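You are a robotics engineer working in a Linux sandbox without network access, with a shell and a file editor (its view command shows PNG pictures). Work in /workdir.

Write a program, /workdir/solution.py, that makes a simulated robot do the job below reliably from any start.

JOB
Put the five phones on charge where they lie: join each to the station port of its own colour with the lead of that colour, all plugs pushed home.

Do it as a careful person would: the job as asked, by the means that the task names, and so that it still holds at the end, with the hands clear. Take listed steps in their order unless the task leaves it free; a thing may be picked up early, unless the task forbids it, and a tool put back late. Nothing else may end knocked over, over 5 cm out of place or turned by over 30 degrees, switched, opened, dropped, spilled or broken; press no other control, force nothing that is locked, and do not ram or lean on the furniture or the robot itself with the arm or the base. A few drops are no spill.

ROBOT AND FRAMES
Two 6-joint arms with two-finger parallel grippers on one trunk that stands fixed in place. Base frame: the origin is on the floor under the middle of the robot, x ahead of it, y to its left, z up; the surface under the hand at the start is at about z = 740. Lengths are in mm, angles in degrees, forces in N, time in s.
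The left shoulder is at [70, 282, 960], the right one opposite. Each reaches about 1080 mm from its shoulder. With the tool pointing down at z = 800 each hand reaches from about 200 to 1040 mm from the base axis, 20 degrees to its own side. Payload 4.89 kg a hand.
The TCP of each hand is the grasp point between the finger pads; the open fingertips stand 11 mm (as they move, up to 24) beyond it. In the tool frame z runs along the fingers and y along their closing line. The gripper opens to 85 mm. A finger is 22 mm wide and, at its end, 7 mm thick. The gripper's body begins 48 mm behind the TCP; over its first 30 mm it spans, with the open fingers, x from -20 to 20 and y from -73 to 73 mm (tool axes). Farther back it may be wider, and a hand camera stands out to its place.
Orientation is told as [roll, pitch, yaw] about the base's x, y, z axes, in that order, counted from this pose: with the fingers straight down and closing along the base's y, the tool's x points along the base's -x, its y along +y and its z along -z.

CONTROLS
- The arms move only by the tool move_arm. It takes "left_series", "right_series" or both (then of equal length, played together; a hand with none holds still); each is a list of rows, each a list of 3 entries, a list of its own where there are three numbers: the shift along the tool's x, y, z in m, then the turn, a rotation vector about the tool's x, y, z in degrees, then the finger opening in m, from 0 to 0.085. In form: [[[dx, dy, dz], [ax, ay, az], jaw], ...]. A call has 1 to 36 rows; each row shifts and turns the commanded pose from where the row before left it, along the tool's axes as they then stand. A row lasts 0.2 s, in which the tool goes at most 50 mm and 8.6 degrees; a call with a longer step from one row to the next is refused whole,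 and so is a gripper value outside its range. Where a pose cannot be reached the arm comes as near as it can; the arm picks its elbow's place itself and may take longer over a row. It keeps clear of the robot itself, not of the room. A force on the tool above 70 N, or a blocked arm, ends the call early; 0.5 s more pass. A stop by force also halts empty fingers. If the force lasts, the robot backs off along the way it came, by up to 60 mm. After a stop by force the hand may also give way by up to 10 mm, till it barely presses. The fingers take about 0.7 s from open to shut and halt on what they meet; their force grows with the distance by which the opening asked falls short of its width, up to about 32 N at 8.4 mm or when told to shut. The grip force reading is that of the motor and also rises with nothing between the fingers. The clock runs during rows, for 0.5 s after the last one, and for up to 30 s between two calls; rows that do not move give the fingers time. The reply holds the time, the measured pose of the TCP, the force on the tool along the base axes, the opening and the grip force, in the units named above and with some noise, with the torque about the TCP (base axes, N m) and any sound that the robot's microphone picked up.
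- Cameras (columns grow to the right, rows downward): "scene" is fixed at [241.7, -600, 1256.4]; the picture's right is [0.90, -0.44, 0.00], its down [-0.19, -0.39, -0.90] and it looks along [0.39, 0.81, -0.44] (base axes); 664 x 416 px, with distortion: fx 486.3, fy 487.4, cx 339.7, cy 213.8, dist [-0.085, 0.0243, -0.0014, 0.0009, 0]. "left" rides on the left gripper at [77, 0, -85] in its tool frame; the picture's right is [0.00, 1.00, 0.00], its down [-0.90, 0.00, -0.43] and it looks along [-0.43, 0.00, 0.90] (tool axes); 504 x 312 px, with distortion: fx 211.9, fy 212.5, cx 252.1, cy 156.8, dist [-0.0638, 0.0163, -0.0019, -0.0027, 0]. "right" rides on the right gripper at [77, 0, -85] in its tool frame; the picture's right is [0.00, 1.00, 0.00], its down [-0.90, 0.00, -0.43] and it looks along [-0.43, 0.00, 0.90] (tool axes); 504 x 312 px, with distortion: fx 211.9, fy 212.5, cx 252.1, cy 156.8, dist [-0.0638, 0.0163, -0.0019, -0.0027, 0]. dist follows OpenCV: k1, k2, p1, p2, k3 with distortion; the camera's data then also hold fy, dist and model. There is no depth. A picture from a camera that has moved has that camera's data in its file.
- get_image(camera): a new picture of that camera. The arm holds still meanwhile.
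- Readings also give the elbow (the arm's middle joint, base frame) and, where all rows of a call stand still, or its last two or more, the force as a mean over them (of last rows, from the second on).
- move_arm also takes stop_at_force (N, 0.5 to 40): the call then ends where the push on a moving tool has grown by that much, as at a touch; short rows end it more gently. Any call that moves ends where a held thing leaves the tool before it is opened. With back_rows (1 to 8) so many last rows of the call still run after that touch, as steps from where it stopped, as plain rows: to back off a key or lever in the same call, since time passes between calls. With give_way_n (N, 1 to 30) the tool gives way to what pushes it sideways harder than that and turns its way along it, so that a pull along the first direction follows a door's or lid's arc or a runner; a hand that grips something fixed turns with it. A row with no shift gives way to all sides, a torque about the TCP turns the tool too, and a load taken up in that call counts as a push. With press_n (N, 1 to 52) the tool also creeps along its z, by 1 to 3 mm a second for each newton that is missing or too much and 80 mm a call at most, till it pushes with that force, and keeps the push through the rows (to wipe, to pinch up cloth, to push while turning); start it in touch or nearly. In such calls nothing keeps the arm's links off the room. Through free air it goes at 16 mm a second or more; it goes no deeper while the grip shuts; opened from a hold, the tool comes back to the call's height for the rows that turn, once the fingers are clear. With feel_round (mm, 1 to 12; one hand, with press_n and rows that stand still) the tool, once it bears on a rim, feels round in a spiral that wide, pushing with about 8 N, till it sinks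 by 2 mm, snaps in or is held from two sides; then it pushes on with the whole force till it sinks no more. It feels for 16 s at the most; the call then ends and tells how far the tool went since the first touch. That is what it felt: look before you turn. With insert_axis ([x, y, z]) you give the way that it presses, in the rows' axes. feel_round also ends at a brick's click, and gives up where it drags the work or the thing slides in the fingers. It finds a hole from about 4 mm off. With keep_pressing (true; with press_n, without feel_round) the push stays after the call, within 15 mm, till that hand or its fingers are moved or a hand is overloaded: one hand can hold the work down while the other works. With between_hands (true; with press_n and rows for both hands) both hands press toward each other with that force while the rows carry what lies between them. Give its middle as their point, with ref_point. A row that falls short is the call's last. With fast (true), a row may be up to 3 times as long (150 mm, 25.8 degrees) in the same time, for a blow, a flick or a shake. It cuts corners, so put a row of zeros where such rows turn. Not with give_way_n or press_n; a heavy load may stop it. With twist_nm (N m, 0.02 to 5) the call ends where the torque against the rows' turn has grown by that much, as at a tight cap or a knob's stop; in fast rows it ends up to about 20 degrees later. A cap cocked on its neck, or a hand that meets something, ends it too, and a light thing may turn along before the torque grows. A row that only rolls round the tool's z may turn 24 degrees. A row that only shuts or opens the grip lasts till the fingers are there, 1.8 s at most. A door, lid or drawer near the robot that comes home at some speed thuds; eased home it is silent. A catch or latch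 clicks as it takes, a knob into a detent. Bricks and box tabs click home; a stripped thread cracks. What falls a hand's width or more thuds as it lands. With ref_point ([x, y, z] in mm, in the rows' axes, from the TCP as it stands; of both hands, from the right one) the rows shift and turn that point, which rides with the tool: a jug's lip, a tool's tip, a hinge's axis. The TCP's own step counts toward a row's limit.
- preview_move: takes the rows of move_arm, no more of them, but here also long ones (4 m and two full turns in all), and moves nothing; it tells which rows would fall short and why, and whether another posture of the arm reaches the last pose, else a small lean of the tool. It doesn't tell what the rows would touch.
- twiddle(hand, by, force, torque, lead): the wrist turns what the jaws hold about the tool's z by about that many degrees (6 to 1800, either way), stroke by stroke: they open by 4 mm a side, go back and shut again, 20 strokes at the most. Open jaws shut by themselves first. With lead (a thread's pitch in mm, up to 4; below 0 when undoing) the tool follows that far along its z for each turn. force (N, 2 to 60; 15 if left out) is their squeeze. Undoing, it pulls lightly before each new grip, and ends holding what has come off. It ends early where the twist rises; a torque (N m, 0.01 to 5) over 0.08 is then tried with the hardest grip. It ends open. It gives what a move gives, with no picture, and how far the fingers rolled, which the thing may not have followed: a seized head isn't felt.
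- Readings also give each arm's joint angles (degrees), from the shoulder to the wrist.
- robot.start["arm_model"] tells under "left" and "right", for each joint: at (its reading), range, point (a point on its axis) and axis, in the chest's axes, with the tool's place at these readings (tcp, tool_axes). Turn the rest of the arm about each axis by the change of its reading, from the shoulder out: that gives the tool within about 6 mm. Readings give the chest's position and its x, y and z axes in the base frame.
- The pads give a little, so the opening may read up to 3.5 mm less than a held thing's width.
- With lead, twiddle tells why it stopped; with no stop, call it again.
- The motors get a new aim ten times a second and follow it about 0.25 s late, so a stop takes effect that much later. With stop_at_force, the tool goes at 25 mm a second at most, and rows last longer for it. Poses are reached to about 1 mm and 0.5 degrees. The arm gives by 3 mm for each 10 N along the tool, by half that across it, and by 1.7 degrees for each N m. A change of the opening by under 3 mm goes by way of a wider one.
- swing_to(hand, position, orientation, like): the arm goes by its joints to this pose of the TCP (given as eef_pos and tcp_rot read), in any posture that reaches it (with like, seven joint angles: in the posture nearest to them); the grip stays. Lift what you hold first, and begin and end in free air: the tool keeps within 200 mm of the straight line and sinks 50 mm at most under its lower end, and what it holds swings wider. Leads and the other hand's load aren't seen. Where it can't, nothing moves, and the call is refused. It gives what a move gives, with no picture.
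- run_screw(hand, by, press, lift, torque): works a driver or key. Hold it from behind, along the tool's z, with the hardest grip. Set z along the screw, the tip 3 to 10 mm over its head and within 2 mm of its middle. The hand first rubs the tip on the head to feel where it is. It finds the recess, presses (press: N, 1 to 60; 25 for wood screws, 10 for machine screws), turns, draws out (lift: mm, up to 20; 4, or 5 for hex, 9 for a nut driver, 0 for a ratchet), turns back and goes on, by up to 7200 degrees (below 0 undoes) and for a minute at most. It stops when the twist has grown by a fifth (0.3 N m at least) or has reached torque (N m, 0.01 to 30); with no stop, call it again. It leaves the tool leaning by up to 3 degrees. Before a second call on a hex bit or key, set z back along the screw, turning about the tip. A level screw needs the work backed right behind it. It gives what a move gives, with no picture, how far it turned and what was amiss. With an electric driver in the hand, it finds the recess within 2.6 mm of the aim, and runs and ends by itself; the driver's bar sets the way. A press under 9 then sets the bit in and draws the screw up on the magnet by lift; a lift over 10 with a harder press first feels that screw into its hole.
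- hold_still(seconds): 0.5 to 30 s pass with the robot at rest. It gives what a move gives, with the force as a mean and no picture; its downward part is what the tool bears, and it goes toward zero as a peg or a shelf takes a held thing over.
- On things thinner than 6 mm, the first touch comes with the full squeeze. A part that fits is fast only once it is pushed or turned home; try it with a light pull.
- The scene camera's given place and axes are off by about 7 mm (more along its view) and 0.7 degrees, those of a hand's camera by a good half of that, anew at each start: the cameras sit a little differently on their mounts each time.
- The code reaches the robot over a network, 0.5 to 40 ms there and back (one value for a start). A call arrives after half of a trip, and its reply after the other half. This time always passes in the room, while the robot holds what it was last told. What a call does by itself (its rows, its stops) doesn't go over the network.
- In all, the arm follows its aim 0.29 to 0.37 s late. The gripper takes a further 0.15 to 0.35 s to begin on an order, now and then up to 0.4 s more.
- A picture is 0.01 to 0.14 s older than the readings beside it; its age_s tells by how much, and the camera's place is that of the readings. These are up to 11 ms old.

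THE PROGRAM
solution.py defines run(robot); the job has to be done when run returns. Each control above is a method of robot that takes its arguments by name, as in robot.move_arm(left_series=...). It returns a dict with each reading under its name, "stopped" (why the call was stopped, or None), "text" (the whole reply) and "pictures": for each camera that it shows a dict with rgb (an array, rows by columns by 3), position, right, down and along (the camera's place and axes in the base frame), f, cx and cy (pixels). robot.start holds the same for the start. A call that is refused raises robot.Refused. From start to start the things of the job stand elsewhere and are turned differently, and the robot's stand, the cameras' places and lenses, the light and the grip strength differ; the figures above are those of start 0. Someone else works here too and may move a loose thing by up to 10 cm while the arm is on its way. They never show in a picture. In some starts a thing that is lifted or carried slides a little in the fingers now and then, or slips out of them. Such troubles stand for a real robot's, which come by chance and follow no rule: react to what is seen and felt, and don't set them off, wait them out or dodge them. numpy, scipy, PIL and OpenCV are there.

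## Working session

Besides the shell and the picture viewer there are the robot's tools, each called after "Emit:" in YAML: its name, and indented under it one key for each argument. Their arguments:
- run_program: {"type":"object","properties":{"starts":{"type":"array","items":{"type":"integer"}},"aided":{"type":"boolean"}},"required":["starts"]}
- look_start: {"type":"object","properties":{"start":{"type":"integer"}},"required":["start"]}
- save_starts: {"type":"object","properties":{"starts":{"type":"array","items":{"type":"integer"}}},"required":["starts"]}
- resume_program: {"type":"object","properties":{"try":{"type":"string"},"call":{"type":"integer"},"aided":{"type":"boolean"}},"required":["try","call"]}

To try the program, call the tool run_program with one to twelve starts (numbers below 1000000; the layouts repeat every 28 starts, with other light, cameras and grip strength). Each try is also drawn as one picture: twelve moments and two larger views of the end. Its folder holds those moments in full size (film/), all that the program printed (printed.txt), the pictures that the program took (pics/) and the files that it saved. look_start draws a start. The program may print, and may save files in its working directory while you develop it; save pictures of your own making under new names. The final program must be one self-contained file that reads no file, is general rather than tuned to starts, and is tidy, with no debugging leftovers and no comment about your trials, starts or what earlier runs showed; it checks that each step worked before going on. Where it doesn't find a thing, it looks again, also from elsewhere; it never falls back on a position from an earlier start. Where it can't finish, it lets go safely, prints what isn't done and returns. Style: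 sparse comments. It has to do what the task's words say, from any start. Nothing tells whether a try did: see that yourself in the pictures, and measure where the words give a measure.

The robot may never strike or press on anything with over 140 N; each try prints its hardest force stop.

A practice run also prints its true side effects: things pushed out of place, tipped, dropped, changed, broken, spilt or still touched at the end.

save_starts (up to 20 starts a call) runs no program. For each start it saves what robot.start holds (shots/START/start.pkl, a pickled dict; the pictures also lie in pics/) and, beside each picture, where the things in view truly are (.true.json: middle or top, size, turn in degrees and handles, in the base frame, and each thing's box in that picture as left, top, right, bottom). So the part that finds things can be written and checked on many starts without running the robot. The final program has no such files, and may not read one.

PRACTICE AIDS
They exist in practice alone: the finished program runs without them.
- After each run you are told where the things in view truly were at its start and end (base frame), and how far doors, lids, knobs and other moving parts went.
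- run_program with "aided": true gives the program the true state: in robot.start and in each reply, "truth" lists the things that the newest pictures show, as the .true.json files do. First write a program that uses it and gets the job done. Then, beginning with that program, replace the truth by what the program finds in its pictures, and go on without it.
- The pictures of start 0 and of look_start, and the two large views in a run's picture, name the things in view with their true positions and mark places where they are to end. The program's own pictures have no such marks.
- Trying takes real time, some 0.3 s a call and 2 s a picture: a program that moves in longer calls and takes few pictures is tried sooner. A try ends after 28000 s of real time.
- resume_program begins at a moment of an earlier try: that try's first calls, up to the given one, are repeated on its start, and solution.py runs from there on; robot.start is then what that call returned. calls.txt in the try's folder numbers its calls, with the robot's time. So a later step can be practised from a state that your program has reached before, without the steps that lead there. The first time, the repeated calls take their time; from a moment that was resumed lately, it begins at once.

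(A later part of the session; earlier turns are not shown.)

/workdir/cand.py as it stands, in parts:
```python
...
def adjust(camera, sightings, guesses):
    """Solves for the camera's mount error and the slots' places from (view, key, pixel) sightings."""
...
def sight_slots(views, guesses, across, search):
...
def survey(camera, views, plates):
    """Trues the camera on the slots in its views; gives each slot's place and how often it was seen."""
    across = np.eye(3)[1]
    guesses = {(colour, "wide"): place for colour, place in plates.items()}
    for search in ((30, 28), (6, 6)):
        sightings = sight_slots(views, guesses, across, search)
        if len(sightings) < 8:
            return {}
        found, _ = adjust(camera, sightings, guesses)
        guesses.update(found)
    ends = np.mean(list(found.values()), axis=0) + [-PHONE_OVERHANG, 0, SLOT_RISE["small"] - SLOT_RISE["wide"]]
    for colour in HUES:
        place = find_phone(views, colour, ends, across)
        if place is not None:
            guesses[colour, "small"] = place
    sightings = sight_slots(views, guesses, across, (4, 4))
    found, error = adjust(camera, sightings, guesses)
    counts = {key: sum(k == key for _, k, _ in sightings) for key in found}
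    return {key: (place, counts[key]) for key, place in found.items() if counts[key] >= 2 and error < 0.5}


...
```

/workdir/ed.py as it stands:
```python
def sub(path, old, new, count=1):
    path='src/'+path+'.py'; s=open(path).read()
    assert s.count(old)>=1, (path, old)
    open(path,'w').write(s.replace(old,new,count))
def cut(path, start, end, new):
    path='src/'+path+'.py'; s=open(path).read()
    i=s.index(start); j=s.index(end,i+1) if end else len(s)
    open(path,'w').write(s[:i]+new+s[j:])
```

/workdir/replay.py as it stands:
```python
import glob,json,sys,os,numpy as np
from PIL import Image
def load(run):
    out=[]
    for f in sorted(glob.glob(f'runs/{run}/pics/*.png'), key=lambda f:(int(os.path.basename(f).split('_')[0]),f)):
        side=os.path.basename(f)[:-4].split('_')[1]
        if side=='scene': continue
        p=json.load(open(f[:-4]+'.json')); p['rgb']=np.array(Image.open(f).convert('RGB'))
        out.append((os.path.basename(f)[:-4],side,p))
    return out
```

```bash
cd /workdir && cat src/a_head.py && cat r3.py
```

```text
"""Puts five phones on charge: each lead goes from the station port to the phone of its colour."""
from functools import lru_cache
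from itertools import combinations, permutations

import cv2
import numpy as np
from scipy import ndimage
from scipy.optimize import least_squares
from scipy.spatial import cKDTree
from scipy.spatial.transform import Rotation

HANDS = ("left", "right")
# Hue, its spread and the full saturation of each colour.
HUES = {"red": (-2, 13, 0.75), "orange": (25.5, 12, 0.75), "yellow": (50, 13, 0.75),
        "green": (133, 29, 0.52), "blue": (222, 18, 0.75)}
TABLE_Z = 740.0
UP = np.array([0.0, 0.0, 1.0])

# The station, in mm: colour plates with their slots, and the phones on top.
PLATE_SIZE = (38.0, 30.5)
PHONE_WIDTH, PHONE_THICKNESS, PHONE_OVERHANG = 76.0, 14.0, 10.0
SLOT_RISE = {"wide": 32.0, "small": 69.0}
SLOT_SIZE = {"wide": (15.3, 7.7), "small": (11.7, 5.5)}
WALL_BEYOND = {"wide": 302.0, "small": 240.0}


def turn(axes, degrees):
    return Rotation.from_euler(axes, degrees, degrees=True).as_matrix()


def tool_axes(yaw=0.0, lean=0.0, roll=0.0):
    """Fingers down, leaning forward by lean and sideways by roll, then turned by yaw."""
    return turn("yxz", [-lean, roll, yaw]) @ np.diag([-1.0, 1.0, -1.0])


def yaw_of(axes):
    return float(np.degrees(np.arctan2(-axes[0, 1], axes[1, 1])))


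def wrap(degrees):
    return (degrees + 180.0) % 360.0 - 180.0


def norm(vector):
    return float(np.linalg.norm(vector))


class Camera:
    """What is learnt about a hand camera: its white point and the error of its mount."""

    def __init__(self):
        self.white = None
        self.mount = np.zeros(6)


class View:
    """One picture with its geometry and a soft mask for each colour."""

    def __init__(self, picture, camera):
        self.picture, self.camera = picture, camera
        self.rgb = np.asarray(picture["rgb"], np.float32)
        left, _, right = np.linalg.svd(np.array([picture[k] for k in ("right", "down", "along")], float).T)
        self.given_axes = left @ right
        self.given_origin = np.array(picture["position"], float)
        self.masks = {}
        self.hsv = None
        self.remount(camera.mount)

    def remount(self, mount):
        self.origin = self.given_origin + self.given_axes @ mount[:3]
        self.axes = self.given_axes @ Rotation.from_rotvec(np.radians(mount[3:6])).as_matrix()

    def project(self, points):
        p = self.picture
        local = (np.asarray(points, float) - self.origin) @ self.axes
        depth = np.maximum(local[..., 2], 1.0)
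        x, y = np.clip(local[..., 0] / depth, -3, 3), np.clip(local[..., 1] / depth, -3, 3)
        k1, k2, p1, p2, k3 = p.get("dist", np.zeros(5))
        r = x * x + y * y
        u = x * k + 2 * p1 * x * y + p2 * (r + 2 * x * x)
        v = y * k + p1 * (r + 2 * y * y) + 2 * p2 * x * y
        return np.stack([u * p["f"] + p["cx"], v * p.get("fy", p["f"]) + p["cy"]], -1)

    def ray(self, pixel):
        p = self.picture
        matrix = np.array([[p["f"], 0, p["cx"]], [0, p.get("fy", p["f"]), p["cy"]], [0, 0, 1.0]])
        flat = cv2.undistortPoints(np.array([[pixel]], float), matrix, np.array(p.get("dist", np.zeros(5)), float))
        way = self.axes @ np.append(flat[0, 0], 1.0)
        return way / norm(way)

    def at_height(self, pixel, z):
        way = self.ray(pixel)
        return self.origin + way * (z - self.origin[2]) / way[2]

    def shows(self, points, margin=4):
        uv = self.project(points)
        height, width = self.rgb.shape[:2]
        return ((uv >= margin) & (uv <= np.array([width, height]) - 1 - margin)).all(-1)

    def sample(self, image, points, border=0.0):
        uv = self.project(points).astype(np.float32)
        return cv2.remap(image, uv[..., 0], uv[..., 1], cv2.INTER_LINEAR, borderValue=border)

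    def balanced(self):
        if self.hsv is None:
            self.hsv = cv2.cvtColor((self.rgb / self.camera.white).astype(np.float32), cv2.COLOR_RGB2HSV)
        return self.hsv

    def mask(self, colour):
        if colour not in self.masks:
            hue, saturation, value = cv2.split(self.balanced())
            middle, spread, full = HUES[colour]
            gate = np.clip((spread + 2 - np.abs(wrap(hue - middle))) / 4, 0, 1)
            strength = saturation / full * value / np.maximum(value, 55.0)
            self.masks[colour] = (gate * np.clip((strength - 0.187) / 0.48, 0, 1)).astype(np.float32)
        return self.masks[colour]

    def chroma(self, colour):
        """How much of the colour each pixel holds; unlike the mask, it blends evenly across edges."""
        tint = cv2.cvtColor(np.float32([[[HUES[colour][0] % 360, 1, 1]]]), cv2.COLOR_HSV2RGB)[0, 0]
        return (self.rgb @ ((tint - tint.mean()) / self.camera.white)).astype(np.float32)

    def footprint(self, point, way):
        """Millimetres along way that one pixel covers at point."""
        return 1.0 / max(norm(self.project(point + way) - self.project(point)), 1e-3)


def plane_grid(middle, across, up, half, step):
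    a, b = (np.arange(-round(h / step), round(h / step) + 1) * step for h in half)
    return middle + a[None, :, None] * across + b[:, None, None] * up


def box_image(size, half, step, radius=0.0):
    a, b = (np.abs(np.arange(-round(h / step), round(h / step) + 1) * step) for h in half)
    da, db = a[None] - size[0] / 2 + radius, b[:, None] - size[1] / 2 + radius
    distance = np.hypot(np.maximum(da, 0), np.maximum(db, 0)) + np.minimum(np.maximum(da, db), 0) - radius
    return np.clip(0.5 - distance / step, 0, 1).astype(np.float32)


def measure_white(view):
    """The table's colour, scaled to unit brightness; it stands for white in all colour tests."""
    points = plane_grid(np.array([560.0, view.origin[1] / 2, TABLE_Z]), np.eye(3)[0], np.eye(3)[1], (110, 200), 5)
    colour = np.median(view.sample(view.rgb, points)[view.shows(points)], axis=0)
    return colour / colour.mean()


def plates_in(view):
    """The colour plates in one view, on the upright plane on which most of them look right."""
    step, half = 2.0, (PLATE_SIZE[0] / 2 + 8, PLATE_SIZE[1] / 2 + 6)
    inside = box_image(PLATE_SIZE, half, step)
    template = inside / inside.sum() - (1 - inside) / (1 - inside).sum()
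    best_total, best = 0.0, {}
    for x in np.arange(560.0, 1040.0, 4.0):
        grid = plane_grid(np.array([x, 100.0, TABLE_Z + SLOT_RISE["wide"]]), np.eye(3)[1], UP, (600, half[1]), step)
        uv = view.project(grid).astype(np.float32)
        total, found = 0.0, {}
        for colour in HUES:
            strip = cv2.remap(view.mask(colour), uv[..., 0], uv[..., 1], cv2.INTER_LINEAR)
            scores = cv2.matchTemplate(strip, template, cv2.TM_CCORR)[0]
            if scores.max() > 0.5:
                total += scores.max()
                found[colour] = grid[template.shape[0] // 2, scores.argmax() + template.shape[1] // 2]
        if total > best_total:
            best_total, best = total, found
    return best


def find_plates(views):
    """Rough places of the colour plates. Views differ by their cameras' errors; those that agree are pooled."""
    rows = [row for row in map(plates_in, views) if len(row) > 1]

    def agreeing(row):
        return [other for other in rows if any(norm(row[key] - other[key]) < 45 for key in row.keys() & other)]

    rows = max(map(agreeing, rows), key=lambda group: sum(map(len, group)), default=[])
    return {colour: np.median([row[colour] for row in rows if colour in row], axis=0)
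            for colour in HUES if any(colour in row for row in rows)}


def find_slot(view, colour, kind, guess, across, search):
    """The pixel of a slot's middle, sought within search (sideways, upright) of guess, or None."""
    step = 0.25
    if kind == "wide":
        half = (PLATE_SIZE[0] / 2 + 3, PLATE_SIZE[1] / 2 + 3)
        template = box_image(PLATE_SIZE, half, step, 4.0) - box_image(SLOT_SIZE[kind], half, step)
    else:
        half = (SLOT_SIZE[kind][0] / 2 + 7, SLOT_SIZE[kind][1] / 2 + 2.5)
        template = 1 - box_image(SLOT_SIZE[kind], half, step)
    blur = np.array([view.footprint(guess, UP), view.footprint(guess, across)])
    if blur.max() > (3.0 if kind == "wide" else 1.9):
        return None
    template = ndimage.gaussian_filter(template, 0.7 * blur / step, mode="nearest")
    grid = plane_grid(guess, across, UP, np.add(half, search), step)
    scores = cv2.matchTemplate(view.sample(view.chroma(colour), grid), template, cv2.TM_CCOEFF_NORMED)
    row, column = np.unravel_index(np.argmax(scores), scores.shape)
    if not (0 < row < scores.shape[0] - 1 and 0 < column < scores.shape[1] - 1):
        return None
    if scores[row, column] < (0.85 if kind == "wide" else 0.8):
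        return None
    point = grid[row + template.shape[0] // 2, column + template.shape[1] // 2].copy()
    for way, (a, b, c) in ((UP, scores[row - 1:row + 2, column]), (across, scores[row, column - 1:column + 2])):
        point += way * step * 0.5 * (a - c) / min(a - 2 * b + c, -1e-9)
    if not view.shows(np.array([point - across * half[0], point + across * half[0]]), 2).all():
        return None
    return view.project(point)


def adjust(camera, sightings, guesses):
    """Solves for the camera's mount error and the slots' places from (view, key, pixel) sightings."""
    keys = sorted({key for _, key, _ in sightings})
    views = {view: [(keys.index(k), pixel) for v, k, pixel in sightings if v is view] for view, _, _ in sightings}
    start = np.array([guesses[key] for key in keys])
    heights = np.array([TABLE_Z + SLOT_RISE[kind] for _, kind in keys])

    def errors(values):
        points = values[6:].reshape(-1, 3)
        parts = [values[:6] / np.array([4, 4, 4, 0.5, 0.5, 0.5]), (points - start).ravel() / 40,
                 (points[:, 2] - heights) / 0.25]
        for view, seen in views.items():
            view.remount(values[:6])
            parts.append((view.project(points[[k for k, _ in seen]]) - [pixel for _, pixel in seen]).ravel() / 0.15)
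        return np.concatenate(parts)

    fit = least_squares(errors, np.append(camera.mount, start), loss="soft_l1", f_scale=2.0)
    camera.mount = fit.x[:6]
    misfit = errors(fit.x)[-2 * len(sightings):] * 0.15
    return dict(zip(keys, fit.x[6:].reshape(-1, 3))), float(np.sqrt(np.mean(misfit ** 2)))
import sys,glob,os,pickle,re,time,numpy as np,cv2
from multiprocessing import Pool
from scipy.spatial.transform import Rotation as R
from replay import load
import cand as S, final_021 as O
cv2.setNumThreads(1)
def pics(run):
    if glob.glob(f'runs/{run}/pics/*.png'):
        P=load(run); return [(s,p) for _,s,p in P[:2]], [(s,p) for _,s,p in P[2:60]], None
    sh=pickle.load(open(f'runs/{run}/shots.pkl','rb'))['shots'][:60]
    return None,[(x['side'],dict(x['picture'],rgb=cv2.imdecode(x['picture']['rgb'],1))) for x in sh],{x['side']:x['white'] for x in sh}
def bend(p,m):
    A=np.array([p[k] for k in('right','down','along')],float).T; B=A@R.from_rotvec(m[3:],degrees=True).as_matrix()
    return dict(p,position=np.array(p['position'])+A@m[:3],right=B[:,0],down=B[:,1],along=B[:,2])
PORT=dict(blue=-204,orange=-80,green=44,red=168,yellow=292); PH=dict(orange=-142,blue=-18,green=106,yellow=230,red=354)
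def one(a):
    run,seed=a; st,P,white=pics(run); rng=np.random.default_rng(seed*1000+int(run.split('start')[1]))
    m={s:(rng.normal(0,1,6)*[4,4,4,.4,.4,.4] if seed else np.zeros(6)) for s in S.HANDS}
    out=[]
    for M in (O,S):
        cams={s:M.Camera() for s in S.HANDS}
        for s in cams: cams[s].white=white[s] if white else M.measure_white(M.View(dict(st)[s],cams[s]))
        V=[M.View(bend(p,m[s]),cams[s]) for s,p in P]
        plates=M.find_plates(V[:2]); out.append(len(plates))
    k=next(i for i in range(len(P)) if P[i][0]=='left'==P[i+1][0])
    found={s:S.survey(cams[s],V[k+7*j:k+7*j+7],plates) for j,s in enumerate(S.HANDS)} if plates else {}
    slots={}
    for key in {k for f in found.values() for k in f}:
        pl,c=zip(*(f[key] for f in found.values() if key in f)); slots[key]=np.average(pl,0,np.square(c))
    ex=ey=perr=99
    if slots:
        face=round((np.median([p[0] for (c,kd),p in slots.items() if kd=='wide'])-19.5)/50)*50+19.5
        off=round(np.median([p[1]-(PORT if kd=='wide' else PH)[c] for (c,kd),p in slots.items()])/50)*50
        ex=max(abs(p[0]-face+10*(kd=='small')) for (c,kd),p in slots.items()); ey=max(abs(p[1]-off-(PORT if kd=='wide' else PH)[c]) for (c,kd),p in slots.items())
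        perr=max(np.hypot(p[0]-face,p[1]-off-PORT[c]) for c,p in plates.items())
    return run,seed,out,len(slots),all(found.values()),round(ex,1),round(ey,1),round(perr)
if __name__=='__main__':
    runs=[os.path.basename(d) for p in ('019','020','021','022','024') for d in sorted(glob.glob(f'runs/{p}_*'))]
    with Pool(min(os.cpu_count(),8)) as pool: res=pool.map(one,[(r,s) for s in range(int(sys.argv[1]),int(sys.argv[2])) for r in runs])
    for seed in sorted({r[1] for r in res}):
        x=[r for r in res if r[1]==seed]
        print('seed',seed,'n',len(x),'old 5 plates',sum(r[2][0]==5 for r in x),'new',sum(r[2][1]==5 for r in x),'10 slots',sum(r[3]==10 and r[4] for r in x),'err x,y,plate max',max(r[5] for r in x),max(r[6] for r in x),max(r[7] for r in x),'median',np.median([r[5:] for r in x],0))
    for r in res:
        if r[2][1]<5 or r[3]<10 or not r[4] or r[5]>3 or r[6]>1.8: print(r)
```

```bash
cd /workdir && cat src/f_job.py
```

```text
HANGING, SAG = 345.0, 0.35
# A lead let down along this path (distance, height of the held plug) comes to lie stretched out.
LAYING = ((50, HANGING), (60, 290), (120, 230), (200, 140), (245, 75))
# In the station's frame, from a lead's port: where it touches down, the way it is laid, the line it lies along.
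LANE_END, LANE_HEADING = (-300.0, 100.0), -20.0
LANE = np.array([[0, 0], [-140, -15], [-205, 20], [-270, 115]], float)
SIDINGS = {"left": (-385.0, -20.0), "right": (-385.0, -370.0)}


def plan_leads(lying, aside, blockers, harm):
    """The steps that may come first, as (cost of the best order that begins so, colour, into its lane or aside)."""
    @lru_cache(None)
    def steps(lying, aside):
        found = []
        for colour in sorted(lying):
            rest = lying - {colour}
            lifting = sum(harm.get((other, colour), 0) for other in rest)
            found.append((lifting + 40 * len(blockers[colour] & rest) + cheapest(rest, aside), colour, True))
            if len(aside) < 3:
                found.append((lifting + 8 + 2 * len(aside) + cheapest(rest, aside + (colour,)), colour, False))
        for k, colour in enumerate(aside):
            cost = 10 * (len(aside) - 1 - k) + 40 * len(blockers[colour] & lying)
            found.append((cost + cheapest(lying, aside[:k] + aside[k + 1:]), colour, True))
        return found

    def cheapest(lying, aside):
        return min(steps(lying, aside), default=(0,))[0]

    return steps(frozenset(lying), tuple(aside))


class Job:
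    def __init__(self, robot):
        self.robot = robot
        self.arms = {side: Arm(robot, side) for side in HANDS}
        self.parked = set()
        self.station = None
        self.last_seen = {}
        self.aside = {}
        self.setbacks = dict.fromkeys(HUES, 0)

    # Moving about

    def park(self, arm):
        if arm.side not in self.parked:
            rest = [500, arm.sign * 400, TABLE_Z + 290]
            arm.follow([(self.risen(arm, 210), None), (rest, tool_axes())], jaw=OPEN, step=48)
            self.parked.add(arm.side)

    def risen(self, arm, height):
        return arm.aim + UP * max(0.0, TABLE_Z + height - arm.aim[2])

    def use(self, side):
        for other in self.arms.values():
            if other.side != side:
                self.park(other)
        self.parked.discard(side)
        return self.arms[side]

    def arm_for(self, *places):
        """The arm that has less far to reach; the one at work keeps a small preference."""
        def reach(side):
            arm = self.arms[side]
            beyond = arm.sign * places[0][1] < 25 - CROSSING
            farthest = max(norm((place - arm.shoulder)[:2]) for place in places)
            return farthest + 40 * (side in self.parked) + 1000 * beyond
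        return self.use(min(HANDS, key=reach))

    def fly(self, arm, position, axes, jaw=None):
        """Goes to a pose, keeping the fingers above phones and leads on the way."""
        height = TABLE_Z + 125
        poses = [(position, axes)]
        if position[2] < height:
            poses.insert(0, (np.array([position[0], position[1], height]), axes))
        if arm.aim[2] < height - 3:
            poses.insert(0, (self.risen(arm, 125), None))
        return arm.follow(poses, jaw=jaw, step=45, rest=1) and norm(arm.position - position) < 6

    def look_down(self, arm, place, height, lean=-11):
        axes = tool_axes(self.station.heading, lean)
        self.fly(arm, np.array([place[0], place[1], TABLE_Z + height]) - axes @ CAMERA_PLACE, axes, jaw=OPEN)
        return arm.look()

    # Finding things

    def find_station(self):
        for arm in self.arms.values():
            arm.camera.white = measure_white(View(self.robot.start["pictures"][arm.side], arm.camera))
        plates, views = {}, []
        for x, y, z, lean in ((580, 220, 960, 32), (520, 320, 1000, 25), (640, 160, 930, 38)):
            for arm in self.arms.values():
                arm.move([x, 60 + arm.sign * y, z], tool_axes(0, lean), rest=1)
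                views.append(arm.look())
            plates = find_plates(views)
            if len(plates) == len(HUES):
                break
        log("plates", plates)  #DBG
        if not plates:
            return False
        views, found, slots = {side: [] for side in HANDS}, {}, {}
        for shift in (0, 35, -35):
            low, high = (pick(place[1] for place in plates.values()) for pick in (min, max))
            self.arms["left"].wall = high + WALL_BEYOND["wide"]
            divide = float(np.clip(30.0, low + 150, high - 150))
            for side, span in (("left", (divide, high + 55)), ("right", (low, divide))):
                views[side] += tour(self.use(side), plates, np.add(span, shift))
                found[side] = survey(self.arms[side].camera, views[side], plates)
            for key in {*found["left"], *found["right"]}:
                places, counts = zip(*(seen[key] for seen in found.values() if key in seen))
                slots[key] = np.average(places, 0, np.square(counts))
            if all(found.values()) and len(slots) == 2 * len(HUES):
                break
            plates.update(find_plates(views["left"] + views["right"]))
        for (_, kind), place in slots.items():
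            place[2] = TABLE_Z + SLOT_RISE[kind]
        if all(found.values()) and sum(kind == "wide" for _, kind in slots) >= 2:
            self.station = Station(slots)
            self.arms["left"].wall = max(place[1] + WALL_BEYOND[kind] for (_, kind), place in slots.items())
        return self.station is not None

    def refind_phone(self, key):
        station, slot = self.station, self.station.slots[key]
        arm = self.arm_for(slot)
        for yaw, lean in ((0, 32), (20, 24), (-20, 24)):
            self.fly(arm, *viewpoint(slot - UP * 12, 190, station.heading + yaw, lean), jaw=OPEN)
            view = arm.look()
            pixel = find_slot(view, *key, slot, station.across, (5, 5))
            if pixel is not None:
                place = view.at_height(pixel, slot[2])
            else:
                place = find_phone([view], key[0], slot, station.across)
            log("phone", key, slot, place)  #DBG
            if place is not None:
                change = station.local(place) - station.local(slot)
                if abs(change[0]) > 1.2 or abs(change[1]) > 0.5:
                    station.slots[key] = place
                return

    def settle_phone(self, key):
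        """Eases a phone that juts out of its cradle back against the stop."""
        station, slot = self.station, self.station.slots[key]
        if station.standing_out(key) > 2.5:
            arm, home = self.arm_for(slot), slot + station.inward * station.standing_out(key)
            grip = UP * (FINGER_REACH - 5) - station.inward * FINGER_HALF
            start = slot + grip - station.inward * 10
            if self.fly(arm, start, tool_axes(station.heading), jaw=0):
                arm.move(home + grip + station.inward, step=2.5, stop_at_force=6)
                arm.move(start, step=10)
                station.slots[key] = home
            self.refind_phone(key)

    def map_leads(self, colours):
        """The points that each lead covers in front of the station, and how the leads lie over each other."""
        station = self.station
        middle = station.at(-185, 30, 3)
        view = self.look_down(self.arm_for(middle), middle, 380, -9)
        grid = plane_grid(middle, station.inward, station.across, (174, 400), 1.5)
        free, points, harm = ~station.hides(view, grid), {}, {}
        for colour in colours:
            mask = view.sample(view.mask(colour), grid) * free
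            labels, _ = ndimage.label(mask > 0.25, np.ones((3, 3)))
            lead = np.isin(labels, np.flatnonzero(np.bincount(labels.ravel())[1:] > 20) + 1)
            points[colour] = station.local(grid[lead])[:, :2]
            blur = ndimage.gaussian_filter(mask, 4)
            if blur.max() > 0.45:
                self.last_seen[colour, "wide"] = grid[np.unravel_index(blur.argmax(), blur.shape)]
        for first, second in combinations(colours, 2):
            touching = points[first][cKDTree(points[second]).query(points[first])[0] < 6]
            if len(touching):
                place = station.at(*touching.mean(0))
                view = self.look_down(self.arm_for(place), place, 190, -16)
                harm.update(find_crossings(view, (first, second), place, station))
        return points, harm

    def locate(self, key, destination):
        """Gives the arm, the plug and a view of it from straight above, or None."""
        station, (colour, kind) = self.station, key
        port = station.local(station.slots[colour, "wide"])[1]
        stops = [(station.at(-110, port + 40), 260), (station.at(-280, port + 40), 260)]
        stops += [(station.at(x, y), 280) for x in (-90, -320) for y in (-200, 20, 240)]
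        ends = [(colour, end) for end in (kind, "wide", "cable", "small") if (colour, end) not in station.seated]
        stops = [(self.last_seen[end], 205) for end in ends if end in self.last_seen] + stops
        find, close_looks = find_cable if kind == "cable" else find_plugs, []
        while stops and len(close_looks) < 8:
            place, height = stops.pop(0)
            place = place - station.inward * max(0.0, station.local(place)[0] + 25)
            if height < 250:
                if any(norm((place - earlier)[:2]) < 12 for earlier in close_looks):
                    continue
                close_looks.append(place)
            arm = self.arm_for(place, destination)
            view = self.look_down(arm, place, height)
            plugs = find(view, colour, place + station.inward * 0.1 * height, (0.6 * height, 1.1 * height), station)
            self.last_seen.update({(colour, plug.kind): plug.middle for plug in plugs.values()})
            if kind in plugs:
                middle = plugs[kind].middle
                if height < 250 and norm((middle - place)[:2]) < (25 if station.among_loops(place) else 50):
                    return arm, plugs[kind], view
                stops.insert(0, (middle, 205))
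            elif height > 250:
                stops = [(plug.middle, 205) for plug in plugs.values()] + stops
        return None

    def gaps(self, keys):
        """Looks down on these slots, two at a time: how far each plug stands out, or None if it is not there."""
        station, gaps = self.station, {}
        keys = sorted(keys, key=lambda key: station.slots[key][1])
        while keys:
            near = [key for key in keys if norm(station.slots[key] - station.slots[keys[0]]) < 90]
            place = station.at(-55, np.mean([station.local(station.slots[key])[1] for key in near]))
            view = self.look_down(self.arm_for(place), place, 235, 10)
            gaps.update({key: seating_gap(view, station.seated_plug(key)) for key in near})
            keys = [key for key in keys if key not in near]
        return gaps

    # Handling plugs

    def take(self, arm, grasp, overhead):
        """Looks again from close by and takes the plug; gives the hold, or None."""
        station, plug = self.station, grasp.plug
        height = 85 if station.among_loops(plug.middle) else 38
        if not self.fly(arm, grasp.above(height), grasp.axes, jaw=60):
            return None
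        if plug.kind == "cable":
            return Hold(arm, plug, False) if self.close_on(arm, grasp, height) else None
        plug = measure_plug([overhead, arm.look()], plug)
        if plug is None:
            return None
        grasp = grasp.renewed(plug)
        if grasp.clearance(station) < 1.0 or not self.close_on(arm, grasp, height):
            return None
        # The pads square the plug up; its height, pitch and lengthwise place stay as they lay.
        side = arm.axes[:, 1] * np.sign(arm.axes[:, 1] @ grasp.flat[:, 1])
        ahead = grasp.frame[:, 0] - side * (grasp.frame[:, 0] @ side)
        ahead /= norm(ahead)
        middle = plug.middle - side * ((plug.middle - arm.position) @ side)
        held = Plug(plug.colour, plug.kind, middle, np.stack([ahead, side, np.cross(ahead, side)], 1))
        sound = grasp.fit_to_insert and abs(arm.width - plug.shape.width - 0.6) < 1.6
        sound = sound and arm.position[2] - grasp.position[2] < 2.2
        if sound:
            seen = fit_plug([arm.look()], held, (3, 1, 0, 0, 0, 0), (0.8, 0.5))
            log("in hand", (seen.middle - held.middle) @ held.axes, seen.misfit)  #DBG
            if seen is not None and seen.misfit < 0.1:
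                offset = (seen.middle - held.middle) @ held.axes
                sound = abs(offset[0]) < 3.0 and abs(offset[1]) < 2.0
                held = held.shifted([0, 0.6 * offset[1], 0, 0, 0, 0])
        return Hold(arm, held, sound)

    def close_on(self, arm, grasp, height):
        """Narrows the fingers at this height, comes down gently and grips; says whether they hold something."""
        above = grasp.above(height)
        arm.follow([(above, grasp.axes)] * 3 + [(grasp.above(20), None)], jaw=grasp.opening, step=12, rest=2)
        arm.move(grasp.position, step=6, stop_at_force=4)
        if arm.stopped:
            arm.move(arm.aim + UP * 0.4)
        short = arm.position[2] - grasp.position[2]
        if 0.7 < short < 1.8 and not arm.stopped:
            arm.move(arm.aim - UP * 0.8, step=6, stop_at_force=4)
        if short < 4.0:
            arm.grip(0, 3)
            log("gripped %.1f short %.1f" % (arm.width, arm.position[2] - grasp.position[2]))  #DBG
            if EMPTY < arm.width < grasp.plug.shape.width + 2.5:
                return True
        self.let_go(arm, max(grasp.opening, arm.width + 4), height)
        return False

    def take_seated(self, key, gap):
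        plug = self.station.seated_plug(key).shifted([-gap, 0, 0, 0, 0, 0])
        arm, grasp = self.arm_for(plug.middle), Grasp(plug, GRIP_LEANS[key[1]][0], GRIP_BEHIND[key[1]] + 2, 3.5)
        if self.fly(arm, grasp.above(60), grasp.axes, jaw=grasp.opening) and self.close_on(arm, grasp, 60):
            return Hold(arm, plug, False)
        return None

    def let_go(self, arm, opening, rise=45):
        arm.grip(opening, 2)
        arm.move(arm.aim - arm.aim_axes[:, 2] * rise, step=15)

    def abandon(self, arm):
        """Opens the fingers; whatever they may still hold is first set down in front of the station."""
        if arm.width > EMPTY:
            x, y, _ = self.station.local(arm.aim)
            arm.move(self.station.at(min(x, -110), y, arm.aim[2] - TABLE_Z), step=10)
            arm.move(self.station.at(min(x, -110), y, FINGER_REACH + 4), step=10, stop_at_force=3)
        self.let_go(arm, arm.width + 14, 30)

    def put_down(self, hold, place, heading):
        arm, rest = hold.arm, lying(*hold.key, place, heading).middle
        position, axes = hold.pose(rest, heading)
        position[2] = max(position[2], TABLE_Z + 0.8 - (gripper_points(arm.width) @ axes.T)[:, 2].min())
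        arm.move(position + UP * 12, axes, step=20)
        arm.move(position, step=5, stop_at_force=3)
        self.let_go(arm, hold.shape.width + 10)
        self.last_seen[hold.key] = rest

    def hang_and_lay(self, hold, end, heading):
        """Lifts the whole lead clear and lets it down stretched out, its free plug first, at end."""
        arm, station = hold.arm, self.station
        other = (hold.key[0], OTHER_END[hold.key[1]])
        x, y, _ = station.local(self.last_seen.get(other, hold.plug().middle))
        top = station.at(np.clip(x, -360, -110), y, HANGING)
        arm.follow([(arm.aim - arm.aim_axes[:, 2] * 15, None), hold.pose(top, hold.plug().heading)], step=25)
        if hold.lost():
            return False
        path = [hold.pose(end + turn("z", heading) @ [along, 0, height], heading) for along, height in LAYING]
        arm.glide(*path[0])
        self.last_seen[other] = end + station.inward * 30
        if not hold.lost():
            arm.follow(path[1:], step=22)
        return not hold.lost()

    def swing_round(self, hold, goal, heading):
        """Carries the second plug of a lead over whatever is plugged in already, turning it as it goes."""
        arm, station = hold.arm, self.station
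        plug, height = hold.plug(), SLOT_RISE["small"] + 28
        x, y, _ = station.local(plug.middle)
        half_turned = heading + 0.6 * (wrap(plug.heading - station.heading) - wrap(heading - station.heading))
        poses = [(arm.aim - arm.aim_axes[:, 2] * 15, None),
                 hold.pose(station.at(min(x + 45, -95), y, height), half_turned),
                 hold.pose(station.at(min(goal[0], -95), goal[1], height), heading),
                 hold.pose(station.at(*goal, height), heading)]
        arm.follow(poses, step=20)
        return not hold.lost()

    def push(self, hold, newtons, seconds, far_enough, **options):
        """Pushes the plug toward its slot till the force is there; gives the depth of its nose."""
        arm, station = hold.arm, self.station

        def depth():
            return (hold.plug().points([hold.shape.tip, 0, 0]) - station.slots[hold.key]) @ station.inward

        for _ in range(4):
            before = depth()
            arm.press(station.inward, newtons, seconds, **options)
            log("    nose", (hold.plug().points([hold.shape.tip, 0, 0]) - station.slots[hold.key]) @ station.axes)  #DBG
            if options or -arm.force @ station.inward > 0.75 * newtons or not before + 0.4 < depth() < far_enough:
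                break
        return depth()

    def insert(self, hold):
        """Pushes the plug home. A light first push tells whether its nose has found the slot, a snap that it is in."""
        arm, station, shape = hold.arm, self.station, hold.shape
        mouth = station.slots[hold.key] + UP * SAG
        position, axes = hold.pose(mouth - station.inward * (shape.tip + 2), station.heading)
        arm.move(position - station.inward * 12, axes, step=15)
        log("before insert")  #DBG
        for feel in ({}, {"feel_round": 4}):
            arm.move(position, axes, step=3, rest=2)
            for _ in range(2):
                miss = (arm.position - position) @ station.axes * [0, 1, 1]
                if norm(miss) < 0.6:
                    break
                arm.move(arm.aim - station.axes @ miss * 0.7, step=4, rest=1)
            snaps = arm.snaps
            depth = self.push(hold, 7, 1.4, 2.0) if not hold.lost() else 0.0
            if feel and depth < 1.6 and not hold.lost():
                depth = self.push(hold, 12, 1.2, 2.0, **feel)
            if depth > 1.6 or arm.snaps > snaps:
                for newtons in (15, 19):
                    depth = self.push(hold, newtons, 1.6, shape.nose + 4)
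                    if arm.snaps > snaps:
                        self.let_go(arm, shape.width + 8)
                        station.seated.add(hold.key)
                        self.setbacks[hold.key[0]] = 0
                        return True
            arm.move(arm.aim - station.inward * (max(depth, 0) + 8), step=3, rest=1)
            if hold.lost():
                break
        arm.move(arm.aim - station.inward * 15, step=8)
        return False

    # The job

    def pick(self, key, destination, most_clutter):
        found = self.locate(key, destination)
        if found is None:
            return None
        arm, plug, view = found
        grasp, clutter = plan_grasp(arm, plug, view, self.station)
        log("grasp", plug, grasp and grasp.options, clutter)  #DBG
        return self.take(arm, grasp, view) if grasp is not None and clutter <= most_clutter else None

    def choose_lead(self, loose):
        """The loose lead to handle next, and whether it goes into its lane or aside."""
        station = self.station
        lying = [colour for colour in loose if colour not in self.aside]
        points, harm = self.map_leads(lying) if lying else ({}, {})
        line = np.vstack([np.linspace(a, b, 20) for a, b in zip(LANE, LANE[1:])])
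        blockers = {}
        for colour in loose:
            lane = cKDTree(line + station.local(station.slots[colour, "wide"])[:2])
            blockers[colour] = {other for other in lying if (lane.query(points[other])[0] < 32).sum() > 8}
        steps = plan_leads(lying, [colour for colour in self.aside if colour in loose], blockers, harm)
        log("blockers", {c: b - {c} for c, b in blockers.items()}, "harm", {k: round(v) for k, v in harm.items()}, "cost", round(min(steps)[0]))  #DBG
        return min(steps, key=lambda step: step[0] + 7 * self.setbacks[step[1]] - 0.5 * step[2])[1:]

    def lay_in_lane(self, hold):
        """Lays a lead out from its port and plugs it in there, or else leaves the plug ready for a better grip."""
        station = self.station
        port = station.local(station.slots[hold.key])[1]
        if self.hang_and_lay(hold, station.at(LANE_END[0], port + LANE_END[1]), station.heading + LANE_HEADING):
            if not (hold.sound and self.insert(hold)) and not hold.lost():
                self.put_down(hold, station.at(-75, port), station.heading)

    def lay_aside(self, hold):
        """Lays a lead along the table's edge, three to a row; each reaches out beyond those under it."""
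        station, side = self.station, hold.arm.side
        spot = max([0] + [taken + 1 for where, taken in self.aside.values() if where == side])
        x, y = np.add(SIDINGS[side], [60 * (spot // 3 % 2), 60 * (spot % 3)])
        if self.hang_and_lay(hold, station.at(x, y), station.heading + 90):
            self.put_down(hold, station.at(x, y + (245 if hold.key[1] == "cable" else 300)), station.heading + 90)
            self.aside[hold.key[0]] = side, spot

    def start_lead(self, loose):
        """Plugs one more lead into the station, or clears the way for that."""
        colour, into_lane = self.choose_lead(loose)
        port, setbacks = self.station.slots[colour, "wide"], self.setbacks[colour]
        log("=== start", colour, into_lane, setbacks, "t %.0f" % max(a.reply["clock"] for a in self.arms.values()))  #DBG
        # Where the wide plug is hard to take, the lead is straightened out by its small plug or its cable.
        kind = ("cable", "wide", "small", "wide")[setbacks % 4] if setbacks else "wide"
        hold = self.pick((colour, kind), port, 6 + 6 * setbacks)
        self.aside.pop(colour, None)
        if hold is None or into_lane or kind != "wide":
            self.setbacks[colour] += 1
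        if hold is not None and into_lane and kind == "wide" and hold.forward:
            self.lay_in_lane(hold)
        elif hold is not None:
            self.lay_aside(hold)
        return colour, hold

    def finish_lead(self, key):
        """Plugs in the free end of a lead whose other end is seated."""
        station, colour = self.station, key[0]
        log("=== finish", key, self.setbacks[colour], "t %.0f" % max(a.reply["clock"] for a in self.arms.values()))  #DBG
        setbacks = self.setbacks[colour]
        self.setbacks[colour] += 1
        if key[1] == "small":
            if setbacks >= 3:
                return colour, self.start_over(colour)
            self.refind_phone(key)
            self.settle_phone(key)
        slot = station.local(station.slots[key])
        hold = self.pick(key, station.slots[key], 4 + 10 * setbacks)
        if hold is None:
            return colour, None
        if hold.sound and self.swing_round(hold, (slot[0] - hold.shape.tip - 24, slot[1]), station.heading):
            if self.insert(hold):
                return colour, hold
        if not hold.lost():
            side = 1 if key[1] == "small" else -1
            anchor = station.local(station.slots[colour, OTHER_END[key[1]]])[1]
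            x, y = (-245, 60) if setbacks % 2 else (-215, 85)
            place, heading = (x, anchor + y * side), station.heading + 90 * side
            if self.swing_round(hold, place, heading):
                self.put_down(hold, station.at(*place), heading)
        return colour, hold

    def start_over(self, colour):
        """Unplugs a lead from the station and lays it out anew."""
        key = (colour, "wide")
        hold = self.take_seated(key, 0.0)
        if hold is not None:
            self.station.seated.discard(key)
            hold.arm.move(hold.arm.aim - self.station.inward * 35, step=3)
            self.last_seen.pop((colour, "small"), None)
            self.lay_in_lane(hold)
        return hold

    def inspect(self, keys, popped=False):
        """Checks these slots, pushes home what stands out; says whether all was well."""
        station, well = self.station, True
        for key, gap in self.gaps(keys).items():
            if gap is None:
                # A plug that has snapped in counts as out only after a pop, or if it is seen lying elsewhere.
                if key in station.seated and (popped or self.locate(key, station.slots[key])):
                    station.seated.discard(key)
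                    well = False
                continue
            station.seated.add(key)
            if gap > 1.8:
                well = False
                hold = self.take_seated(key, gap)
                if hold is None:
                    station.seated.discard(key)
                else:
                    self.push(hold, 15, 2.0, hold.shape.nose + 4)
                    self.let_go(hold.arm, hold.shape.width + 8)
        return well

    def order(self):
        """From left to right, but a lead that spans another's slots waits for it and comes to lie over it."""
        slots = self.station.slots
        spans = {colour: sorted(self.station.local(slots[colour, kind])[1] for kind in SHAPES)
                 for colour in HUES if all((colour, kind) in slots for kind in SHAPES)}
        return sorted(spans, key=lambda colour: -spans[colour][0])

    def plug_all(self):
        station, order = self.station, self.order()
        for colour in order:
            self.settle_phone((colour, "small"))
        pops, rounds = 0, dict.fromkeys(order, 0)
        for _ in range(80):
            if max(a.reply["clock"] for a in self.arms.values()) > 2500: return  #DBG
            colours = [colour for colour in order if rounds[colour] < 16]
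            missing = [(colour, kind) for colour in colours for kind in SHAPES if (colour, kind) not in station.seated]
            loose = [colour for colour in colours if all((colour, kind) in missing for kind in SHAPES)]
            if not missing:
                if self.inspect(station.seated):
                    return
                continue
            colour, hold = self.start_lead(loose) if loose else self.finish_lead(missing[0])
            rounds[colour] += 1
            if hold is not None and hold.key not in station.seated and hold.arm.jaw == 0:
                log("LOST", hold.key)  #DBG
                self.abandon(hold.arm)
                place = self.last_seen[hold.key] = hold.plug().middle
                if hold.key in station.slots and norm((place - station.slots[hold.key])[:2]) < 50:
                    self.inspect([hold.key])
            if sum(arm.pops for arm in self.arms.values()) > pops:
                pops = sum(arm.pops for arm in self.arms.values())
                self.inspect(station.seated, popped=True)

    def finish(self):
        """Sets down what a hand may still hold and takes both hands clear."""
        for arm in self.arms.values():
            if arm.jaw == 0:
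                self.abandon(arm)
            self.park(arm)


def run(robot):
    job = Job(robot)
    try:
        if job.find_station():
            job.plug_all()
    except Exception as trouble:
        print(f"Could not go on: {trouble}")
        import traceback; traceback.print_exc()  #DBG
    finally:  #DBG
        dump()  #DBG
    job.finish()
    seated = job.station.seated if job.station else set()
    missing = [f"{kind} {colour} plug" for colour in HUES for kind in SHAPES if (colour, kind) not in seated]
    print("Not plugged in: " + ", ".join(missing) if missing else "All five phones are on charge.")
```

```bash
cd /workdir && cat r4.py; cat ed.py; cat final.py; nproc
```

```text
import numpy as np, r3
from r3 import *
np.set_printoptions(precision=1,suppress=True,linewidth=200)
ss,ad=S.sight_slots,S.adjust
def sight(views,g,a,search):
    r=ss(views,g,a,search); print('    sight',search,len(r),[sum(v is w for w,_,_ in r) for v in views]); return r
def adj(c,s,g):
    f,e=ad(c,s,g); print('    adjust err %.2f'%e,c.mount,{k[0][0]+k[1][0]:tuple(p[:2].round().astype(int).tolist()) for k,p in f.items()}); return f,e
S.sight_slots,S.adjust=sight,adj
for run,seed in [('020_start45',1),('021_start54',1),('021_start777777',1),('019_start29',1),('020_start42',1),('020_start45',0),('020_start43',0),('024_start5605',1)]:
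    st,P,white=pics(run); rng=np.random.default_rng(seed*1000+int(run.split('start')[1]))
    m={s:(rng.normal(0,1,6)*[4,4,4,.4,.4,.4] if seed else np.zeros(6)) for s in S.HANDS}
    cams={s:S.Camera() for s in S.HANDS}
    for s in cams: cams[s].white=white[s] if white else S.measure_white(S.View(dict(st)[s],cams[s]))
    V=[S.View(bend(p,m[s]),cams[s]) for s,p in P]; plates=S.find_plates(V[:2])
    print(run,seed,{c[0]:tuple(p[:2].tolist()) for c,p in plates.items()})
    k=next(i for i in range(len(P)) if P[i][0]=='left'==P[i+1][0])
    for j,s in enumerate(S.HANDS):
        print('  ',s,m[s]); f=S.survey(cams[s],V[k+7*j:k+7*j+7],plates); print('    ->',{k[0][0]+k[1][0]:c for k,(p,c) in f.items()})
def sub(path, old, new, count=1):
    path='src/'+path+'.py'; s=open(path).read()
    assert s.count(old)>=1, (path, old)
    open(path,'w').write(s.replace(old,new,count))
def cut(path, start, end, new):
    path='src/'+path+'.py'; s=open(path).read()
    i=s.index(start); j=s.index(end,i+1) if end else len(s)
    open(path,'w').write(s[:i]+new+s[j:])
import ast,re,collections,sys
parts=['a_head','b_plug','c_arm','d_survey','e_grasp','f_job']
text=''.join(open(f'src/{p}.py').read() for p in parts)
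text='\n'.join(l for l in text.split('\n') if '#DBG' not in l)
text=re.sub(r'\n{4,}','\n\n\n',text).rstrip()+'\n'
out=sys.argv[1] if len(sys.argv)>1 else 'solution.py'
open(out,'w').write(text)
tree=ast.parse(text)
use=collections.Counter(); defs=collections.Counter()
for n in ast.walk(tree):
    if isinstance(n,ast.Name): (use if isinstance(n.ctx,ast.Load) else defs)[n.id]+=1
    elif isinstance(n,ast.Attribute): (use if isinstance(n.ctx,ast.Load) else defs)[n.attr]+=1
    elif isinstance(n,(ast.FunctionDef,ast.ClassDef)): defs[n.name]+=1
    elif isinstance(n,ast.arg): defs[n.arg]+=1
    elif isinstance(n,ast.alias): defs[(n.asname or n.name)]+=1
print('unused',[d for d in defs if not use[d]])
import builtins
for f in ast.walk(tree):
    if isinstance(f,ast.FunctionDef):
        st={n.id for n in ast.walk(f) if isinstance(n,ast.Name) and isinstance(n.ctx,ast.Store)}|{a.arg for a in f.args.args}
        ld={n.id for n in ast.walk(f) if isinstance(n,ast.Name) and isinstance(n.ctx,ast.Load)}
        if st-ld-{'_','self'}: print('unused in',f.name,st-ld-{'_','self'})
names={n.id for n in ast.walk(tree) if isinstance(n,ast.Name) and isinstance(n.ctx,ast.Load)}
print('undefined',[n for n in names if not defs[n] and not hasattr(builtins,n) and n!='trouble'])
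print(len(text.split('\n')),'lines; long:',[(i+1,len(l)) for i,l in enumerate(text.split('\n')) if len(l)>120])
2
```

```bash
cd /workdir && python3 - <<'E'
from ed import *
cut('d_survey','    across = np.eye(3)[1]\n    guesses = {(colour','    ends = np.mean(','''    across = np.eye(3)[1]
    trials = [{(colour, "wide"): place + [shift, 0, 0] for colour, place in plates.items()}
              for shift in (0, 12, -12, 24, -24)]
    guesses = max(trials, key=lambda trial: len(sight_slots(views, trial, across, (30, 28))))
    for search in ((30, 28), (30, 12), (6, 6)):
        sightings = sight_slots(views, guesses, across, search)
        if len(sightings) < 6:
            return {}
        found, _ = adjust(camera, sightings, guesses)
        face = np.mean([place[0] for place in found.values()])
        guesses = {key: found.get(key, np.append(face, place[1:])) for key, place in guesses.items()}
''')
E
python3 final.py cand.py; time OMP_NUM_THREADS=1 OPENBLAS_NUM_THREADS=1 python3 r3.py 0 2
```

```text
unused ['run', '__init__', '_']
undefined []
1406 lines; long: []
seed 0 n 52 old 5 plates 50 new 52 10 slots 49 err x,y,plate max 24.7 1.9 15 median [1.  0.8 7.5]
seed 1 n 52 old 5 plates 50 new 52 10 slots 49 err x,y,plate max 24.7 1.9 30 median [ 1.   0.8 12. ]
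('019_start31', 0, [5, 5], 10, True, np.float64(3.7), np.float64(0.8), 7)
('019_start36', 0, [5, 5], 10, True, np.float64(6.3), np.float64(0.9), 5)
('019_start39', 0, [5, 5], 10, True, np.float64(16.7), np.float64(0.8), 9)
('020_start43', 0, [5, 5], 9, True, np.float64(24.7), np.float64(0.3), 10)
('020_start45', 0, [5, 5], 9, True, np.float64(1.3), np.float64(0.8), 10)
('021_start2027', 0, [5, 5], 10, True, np.float64(17.9), np.float64(1.9), 9)
('021_start40123', 0, [5, 5], 10, True, np.float64(15.9), np.float64(0.7), 12)
('021_start55', 0, [5, 5], 10, True, np.float64(15.7), np.float64(0.6), 2)
('022_start2027', 0, [5, 5], 10, True, np.float64(16.6), np.float64(1.3), 9)
('022_start67', 0, [5, 5], 10, True, np.float64(16.8), np.float64(0.8), 3)
('022_start95', 0, [5, 5], 10, True, np.float64(17.6), np.float64(0.6), 2)
('024_start5600', 0, [4, 5], 9, True, np.float64(0.5), np.float64(0.5), 13)
('024_start5603', 0, [5, 5], 10, True, np.float64(3.4), np.float64(0.8), 10)
('024_start5608', 0, [4, 5], 10, True, np.float64(7.0), np.float64(0.9), 9)
('024_start5611', 0, [5, 5], 10, True, np.float64(17.8), np.float64(1.0), 12)
('024_start5615', 0, [5, 5], 10, True, np.float64(24.7), np.float64(0.8), 8)
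('019_start31', 1, [5, 5], 10, True, np.float64(3.7), np.float64(0.8), 17)
('019_start36', 1, [5, 5], 10, True, np.float64(6.3), np.float64(0.9), 9)
('019_start39', 1, [5, 5], 10, True, np.float64(16.7), np.float64(0.8), 12)
('020_start43', 1, [4, 5], 9, True, np.float64(24.7), np.float64(0.3), 8)
('020_start45', 1, [5, 5], 9, True, np.float64(1.3), np.float64(0.8), 30)
('021_start2027', 1, [5, 5], 10, True, np.float64(17.9), np.float64(1.9), 10)
('021_start40123', 1, [5, 5], 10, True, np.float64(15.9), np.float64(0.7), 2)
('021_start55', 1, [5, 5], 10, True, np.float64(15.7), np.float64(0.6), 10)
('022_start2027', 1, [5, 5], 10, True, np.float64(16.7), np.float64(1.3), 10)
('022_start67', 1, [5, 5], 10, True, np.float64(16.8), np.float64(0.8), 9)
('022_start95', 1, [5, 5], 10, True, np.float64(17.6), np.float64(0.6), 11)
('024_start5600', 1, [5, 5], 9, True, np.float64(0.5), np.float64(0.5), 15)
('024_start5603', 1, [5, 5], 10, True, np.float64(3.4), np.float64(0.8), 15)
('024_start5608', 1, [4, 5], 10, True, np.float64(7.0), np.float64(0.9), 16)
('024_start5611', 1, [5, 5], 10, True, np.float64(17.7), np.float64(1.0), 10)
('024_start5615', 1, [5, 5], 10, True, np.float64(24.6), np.float64(0.8), 9)
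real	7m16.854s
user	14m5.754s
sys	0m16.168s
```

```bash
cd /workdir && python3 - <<'E'
from ed import *
sub('d_survey','if len(sightings) < 6:','if len(sightings) < 8:')
E
python3 final.py cand.py; sed -i 's/r\[5\]>3 or r\[6\]>1.8/r[5]>26 or r[6]>2.2/' r3.py; time OMP_NUM_THREADS=1 OPENBLAS_NUM_THREADS=1 python3 r3.py 1 3
```

```text
unused ['run', '__init__', '_']
undefined []
1406 lines; long: []
seed 1 n 52 old 5 plates 50 new 52 10 slots 49 err x,y,plate max 24.7 1.9 30 median [ 1.   0.8 12. ]
seed 2 n 52 old 5 plates 50 new 52 10 slots 49 err x,y,plate max 24.7 1.9 60 median [ 1.   0.8 12. ]
('020_start43', 1, [4, 5], 9, True, np.float64(24.7), np.float64(0.3), 8)
('020_start45', 1, [5, 5], 9, True, np.float64(1.3), np.float64(0.8), 30)
('024_start5600', 1, [5, 5], 9, True, np.float64(0.5), np.float64(0.5), 15)
('020_start43', 2, [5, 5], 9, True, np.float64(24.7), np.float64(0.3), 13)
('020_start45', 2, [5, 5], 9, True, np.float64(1.3), np.float64(0.8), 16)
('024_start5600', 2, [4, 5], 9, True, np.float64(0.5), np.float64(0.5), 13)
real	8m23.638s
user	16m18.761s
sys	0m15.130s
```

```bash
cd /workdir && python3 final.py && cp solution.py final_025.py && python3 -c "import solution; print('ok')" && md5sum solution.py && grep -n -E "log\(|DBG|open\(|truth|pickle|traceback|dump" solution.py; grep -n "#" solution.py; diff final_021.py solution.py
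```

```text
unused ['run', '__init__', '_']
undefined []
1406 lines; long: []
ok
5be53a822fa4db98c99965151dcc760d  solution.py
13:# Hue, its spread and the full saturation of each colour.
19:# The station, in mm: colour plates with their slots, and the phones on top.
460:# The wrist lies behind the TCP, beside the plane of the arm's links, at the end of one short link.
879:# A lead let down along this path (distance, height of the held plug) comes to lie stretched out.
881:# In the station's frame, from a lead's port: where it touches down, the way it is laid, the line it lies along.
919:    # Moving about
961:    # Finding things
1091:    # Handling plugs
1107:        # The pads square the plug up; its height, pitch and lengthwise place stay as they lay.
1242:    # The job
1286:        # Where the wide plug is hard to take, the lead is straightened out by its small plug or its cable.
1340:                # A plug that has snapped in counts as out only after a pop, or if it is seen lying elsewhere.
24c24
< WALL_BEYOND_PORTS = 302.0
---
> WALL_BEYOND = {"wide": 302.0, "small": 240.0}
148,149c148,149
< def find_plates(views):
<     """Rough places of the colour plates: the upright plane on which most of them look right."""
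---
> def plates_in(view):
>     """The colour plates in one view, on the upright plane on which most of them look right."""
156,165c156,163
<         found = {}
<         for view in views:
<             uv = view.project(grid).astype(np.float32)
<             for colour in HUES:
<                 strip = cv2.remap(view.mask(colour), uv[..., 0], uv[..., 1], cv2.INTER_LINEAR)
<                 scores = cv2.matchTemplate(strip, template, cv2.TM_CCORR)[0]
<                 k = int(scores.argmax())
<                 if scores[k] > found.get(colour, (0.45,))[0]:
<                     found[colour] = (scores[k], grid[template.shape[0] // 2, k + template.shape[1] // 2])
<         total = sum(score for score, _ in found.values())
---
>         uv = view.project(grid).astype(np.float32)
>         total, found = 0.0, {}
>         for colour in HUES:
>             strip = cv2.remap(view.mask(colour), uv[..., 0], uv[..., 1], cv2.INTER_LINEAR)
>             scores = cv2.matchTemplate(strip, template, cv2.TM_CCORR)[0]
>             if scores.max() > 0.5:
>                 total += scores.max()
>                 found[colour] = grid[template.shape[0] // 2, scores.argmax() + template.shape[1] // 2]
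167c165
<             best_total, best = total, {colour: place for colour, (_, place) in found.items()}
---
>             best_total, best = total, found
170a169,180
> def find_plates(views):
>     """Rough places of the colour plates. Views differ by their cameras' errors; those that agree are pooled."""
>     rows = [row for row in map(plates_in, views) if len(row) > 1]
> 
>     def agreeing(row):
>         return [other for other in rows if any(norm(row[key] - other[key]) < 45 for key in row.keys() & other)]
> 
>     rows = max(map(agreeing, rows), key=lambda group: sum(map(len, group)), default=[])
>     return {colour: np.median([row[colour] for row in rows if colour in row], axis=0)
>             for colour in HUES if any(colour in row for row in rows)}
> 
> 
719,720c729,732
<     guesses = {(colour, "wide"): place for colour, place in plates.items()}
<     for search in ((30, 28), (6, 6)):
---
>     trials = [{(colour, "wide"): place + [shift, 0, 0] for colour, place in plates.items()}
>               for shift in (0, 12, -12, 24, -24)]
>     guesses = max(trials, key=lambda trial: len(sight_slots(views, trial, across, (30, 28))))
>     for search in ((30, 28), (30, 12), (6, 6)):
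725c737,738
<         guesses.update(found)
---
>         face = np.mean([place[0] for place in found.values()])
>         guesses = {key: found.get(key, np.append(face, place[1:])) for key, place in guesses.items()}
963,965d975
<         low, high = (pick(place[1] for place in plates.values()) for pick in (min, max))
<         self.arms["left"].wall = high + WALL_BEYOND_PORTS
<         divide = float(np.clip(30.0, low + 150, high - 150))
967a978,980
>             low, high = (pick(place[1] for place in plates.values()) for pick in (min, max))
>             self.arms["left"].wall = high + WALL_BEYOND["wide"]
>             divide = float(np.clip(30.0, low + 150, high - 150))
975a989
>             plates.update(find_plates(views["left"] + views["right"]))
978,979c992
<         ports = [place[1] for (_, kind), place in slots.items() if kind == "wide"]
<         if all(found.values()) and len(ports) >= 2:
---
>         if all(found.values()) and sum(kind == "wide" for _, kind in slots) >= 2:
981c994
<             self.arms["left"].wall = max(ports) + WALL_BEYOND_PORTS
---
>             self.arms["left"].wall = max(place[1] + WALL_BEYOND[kind] for (_, kind), place in slots.items())
```

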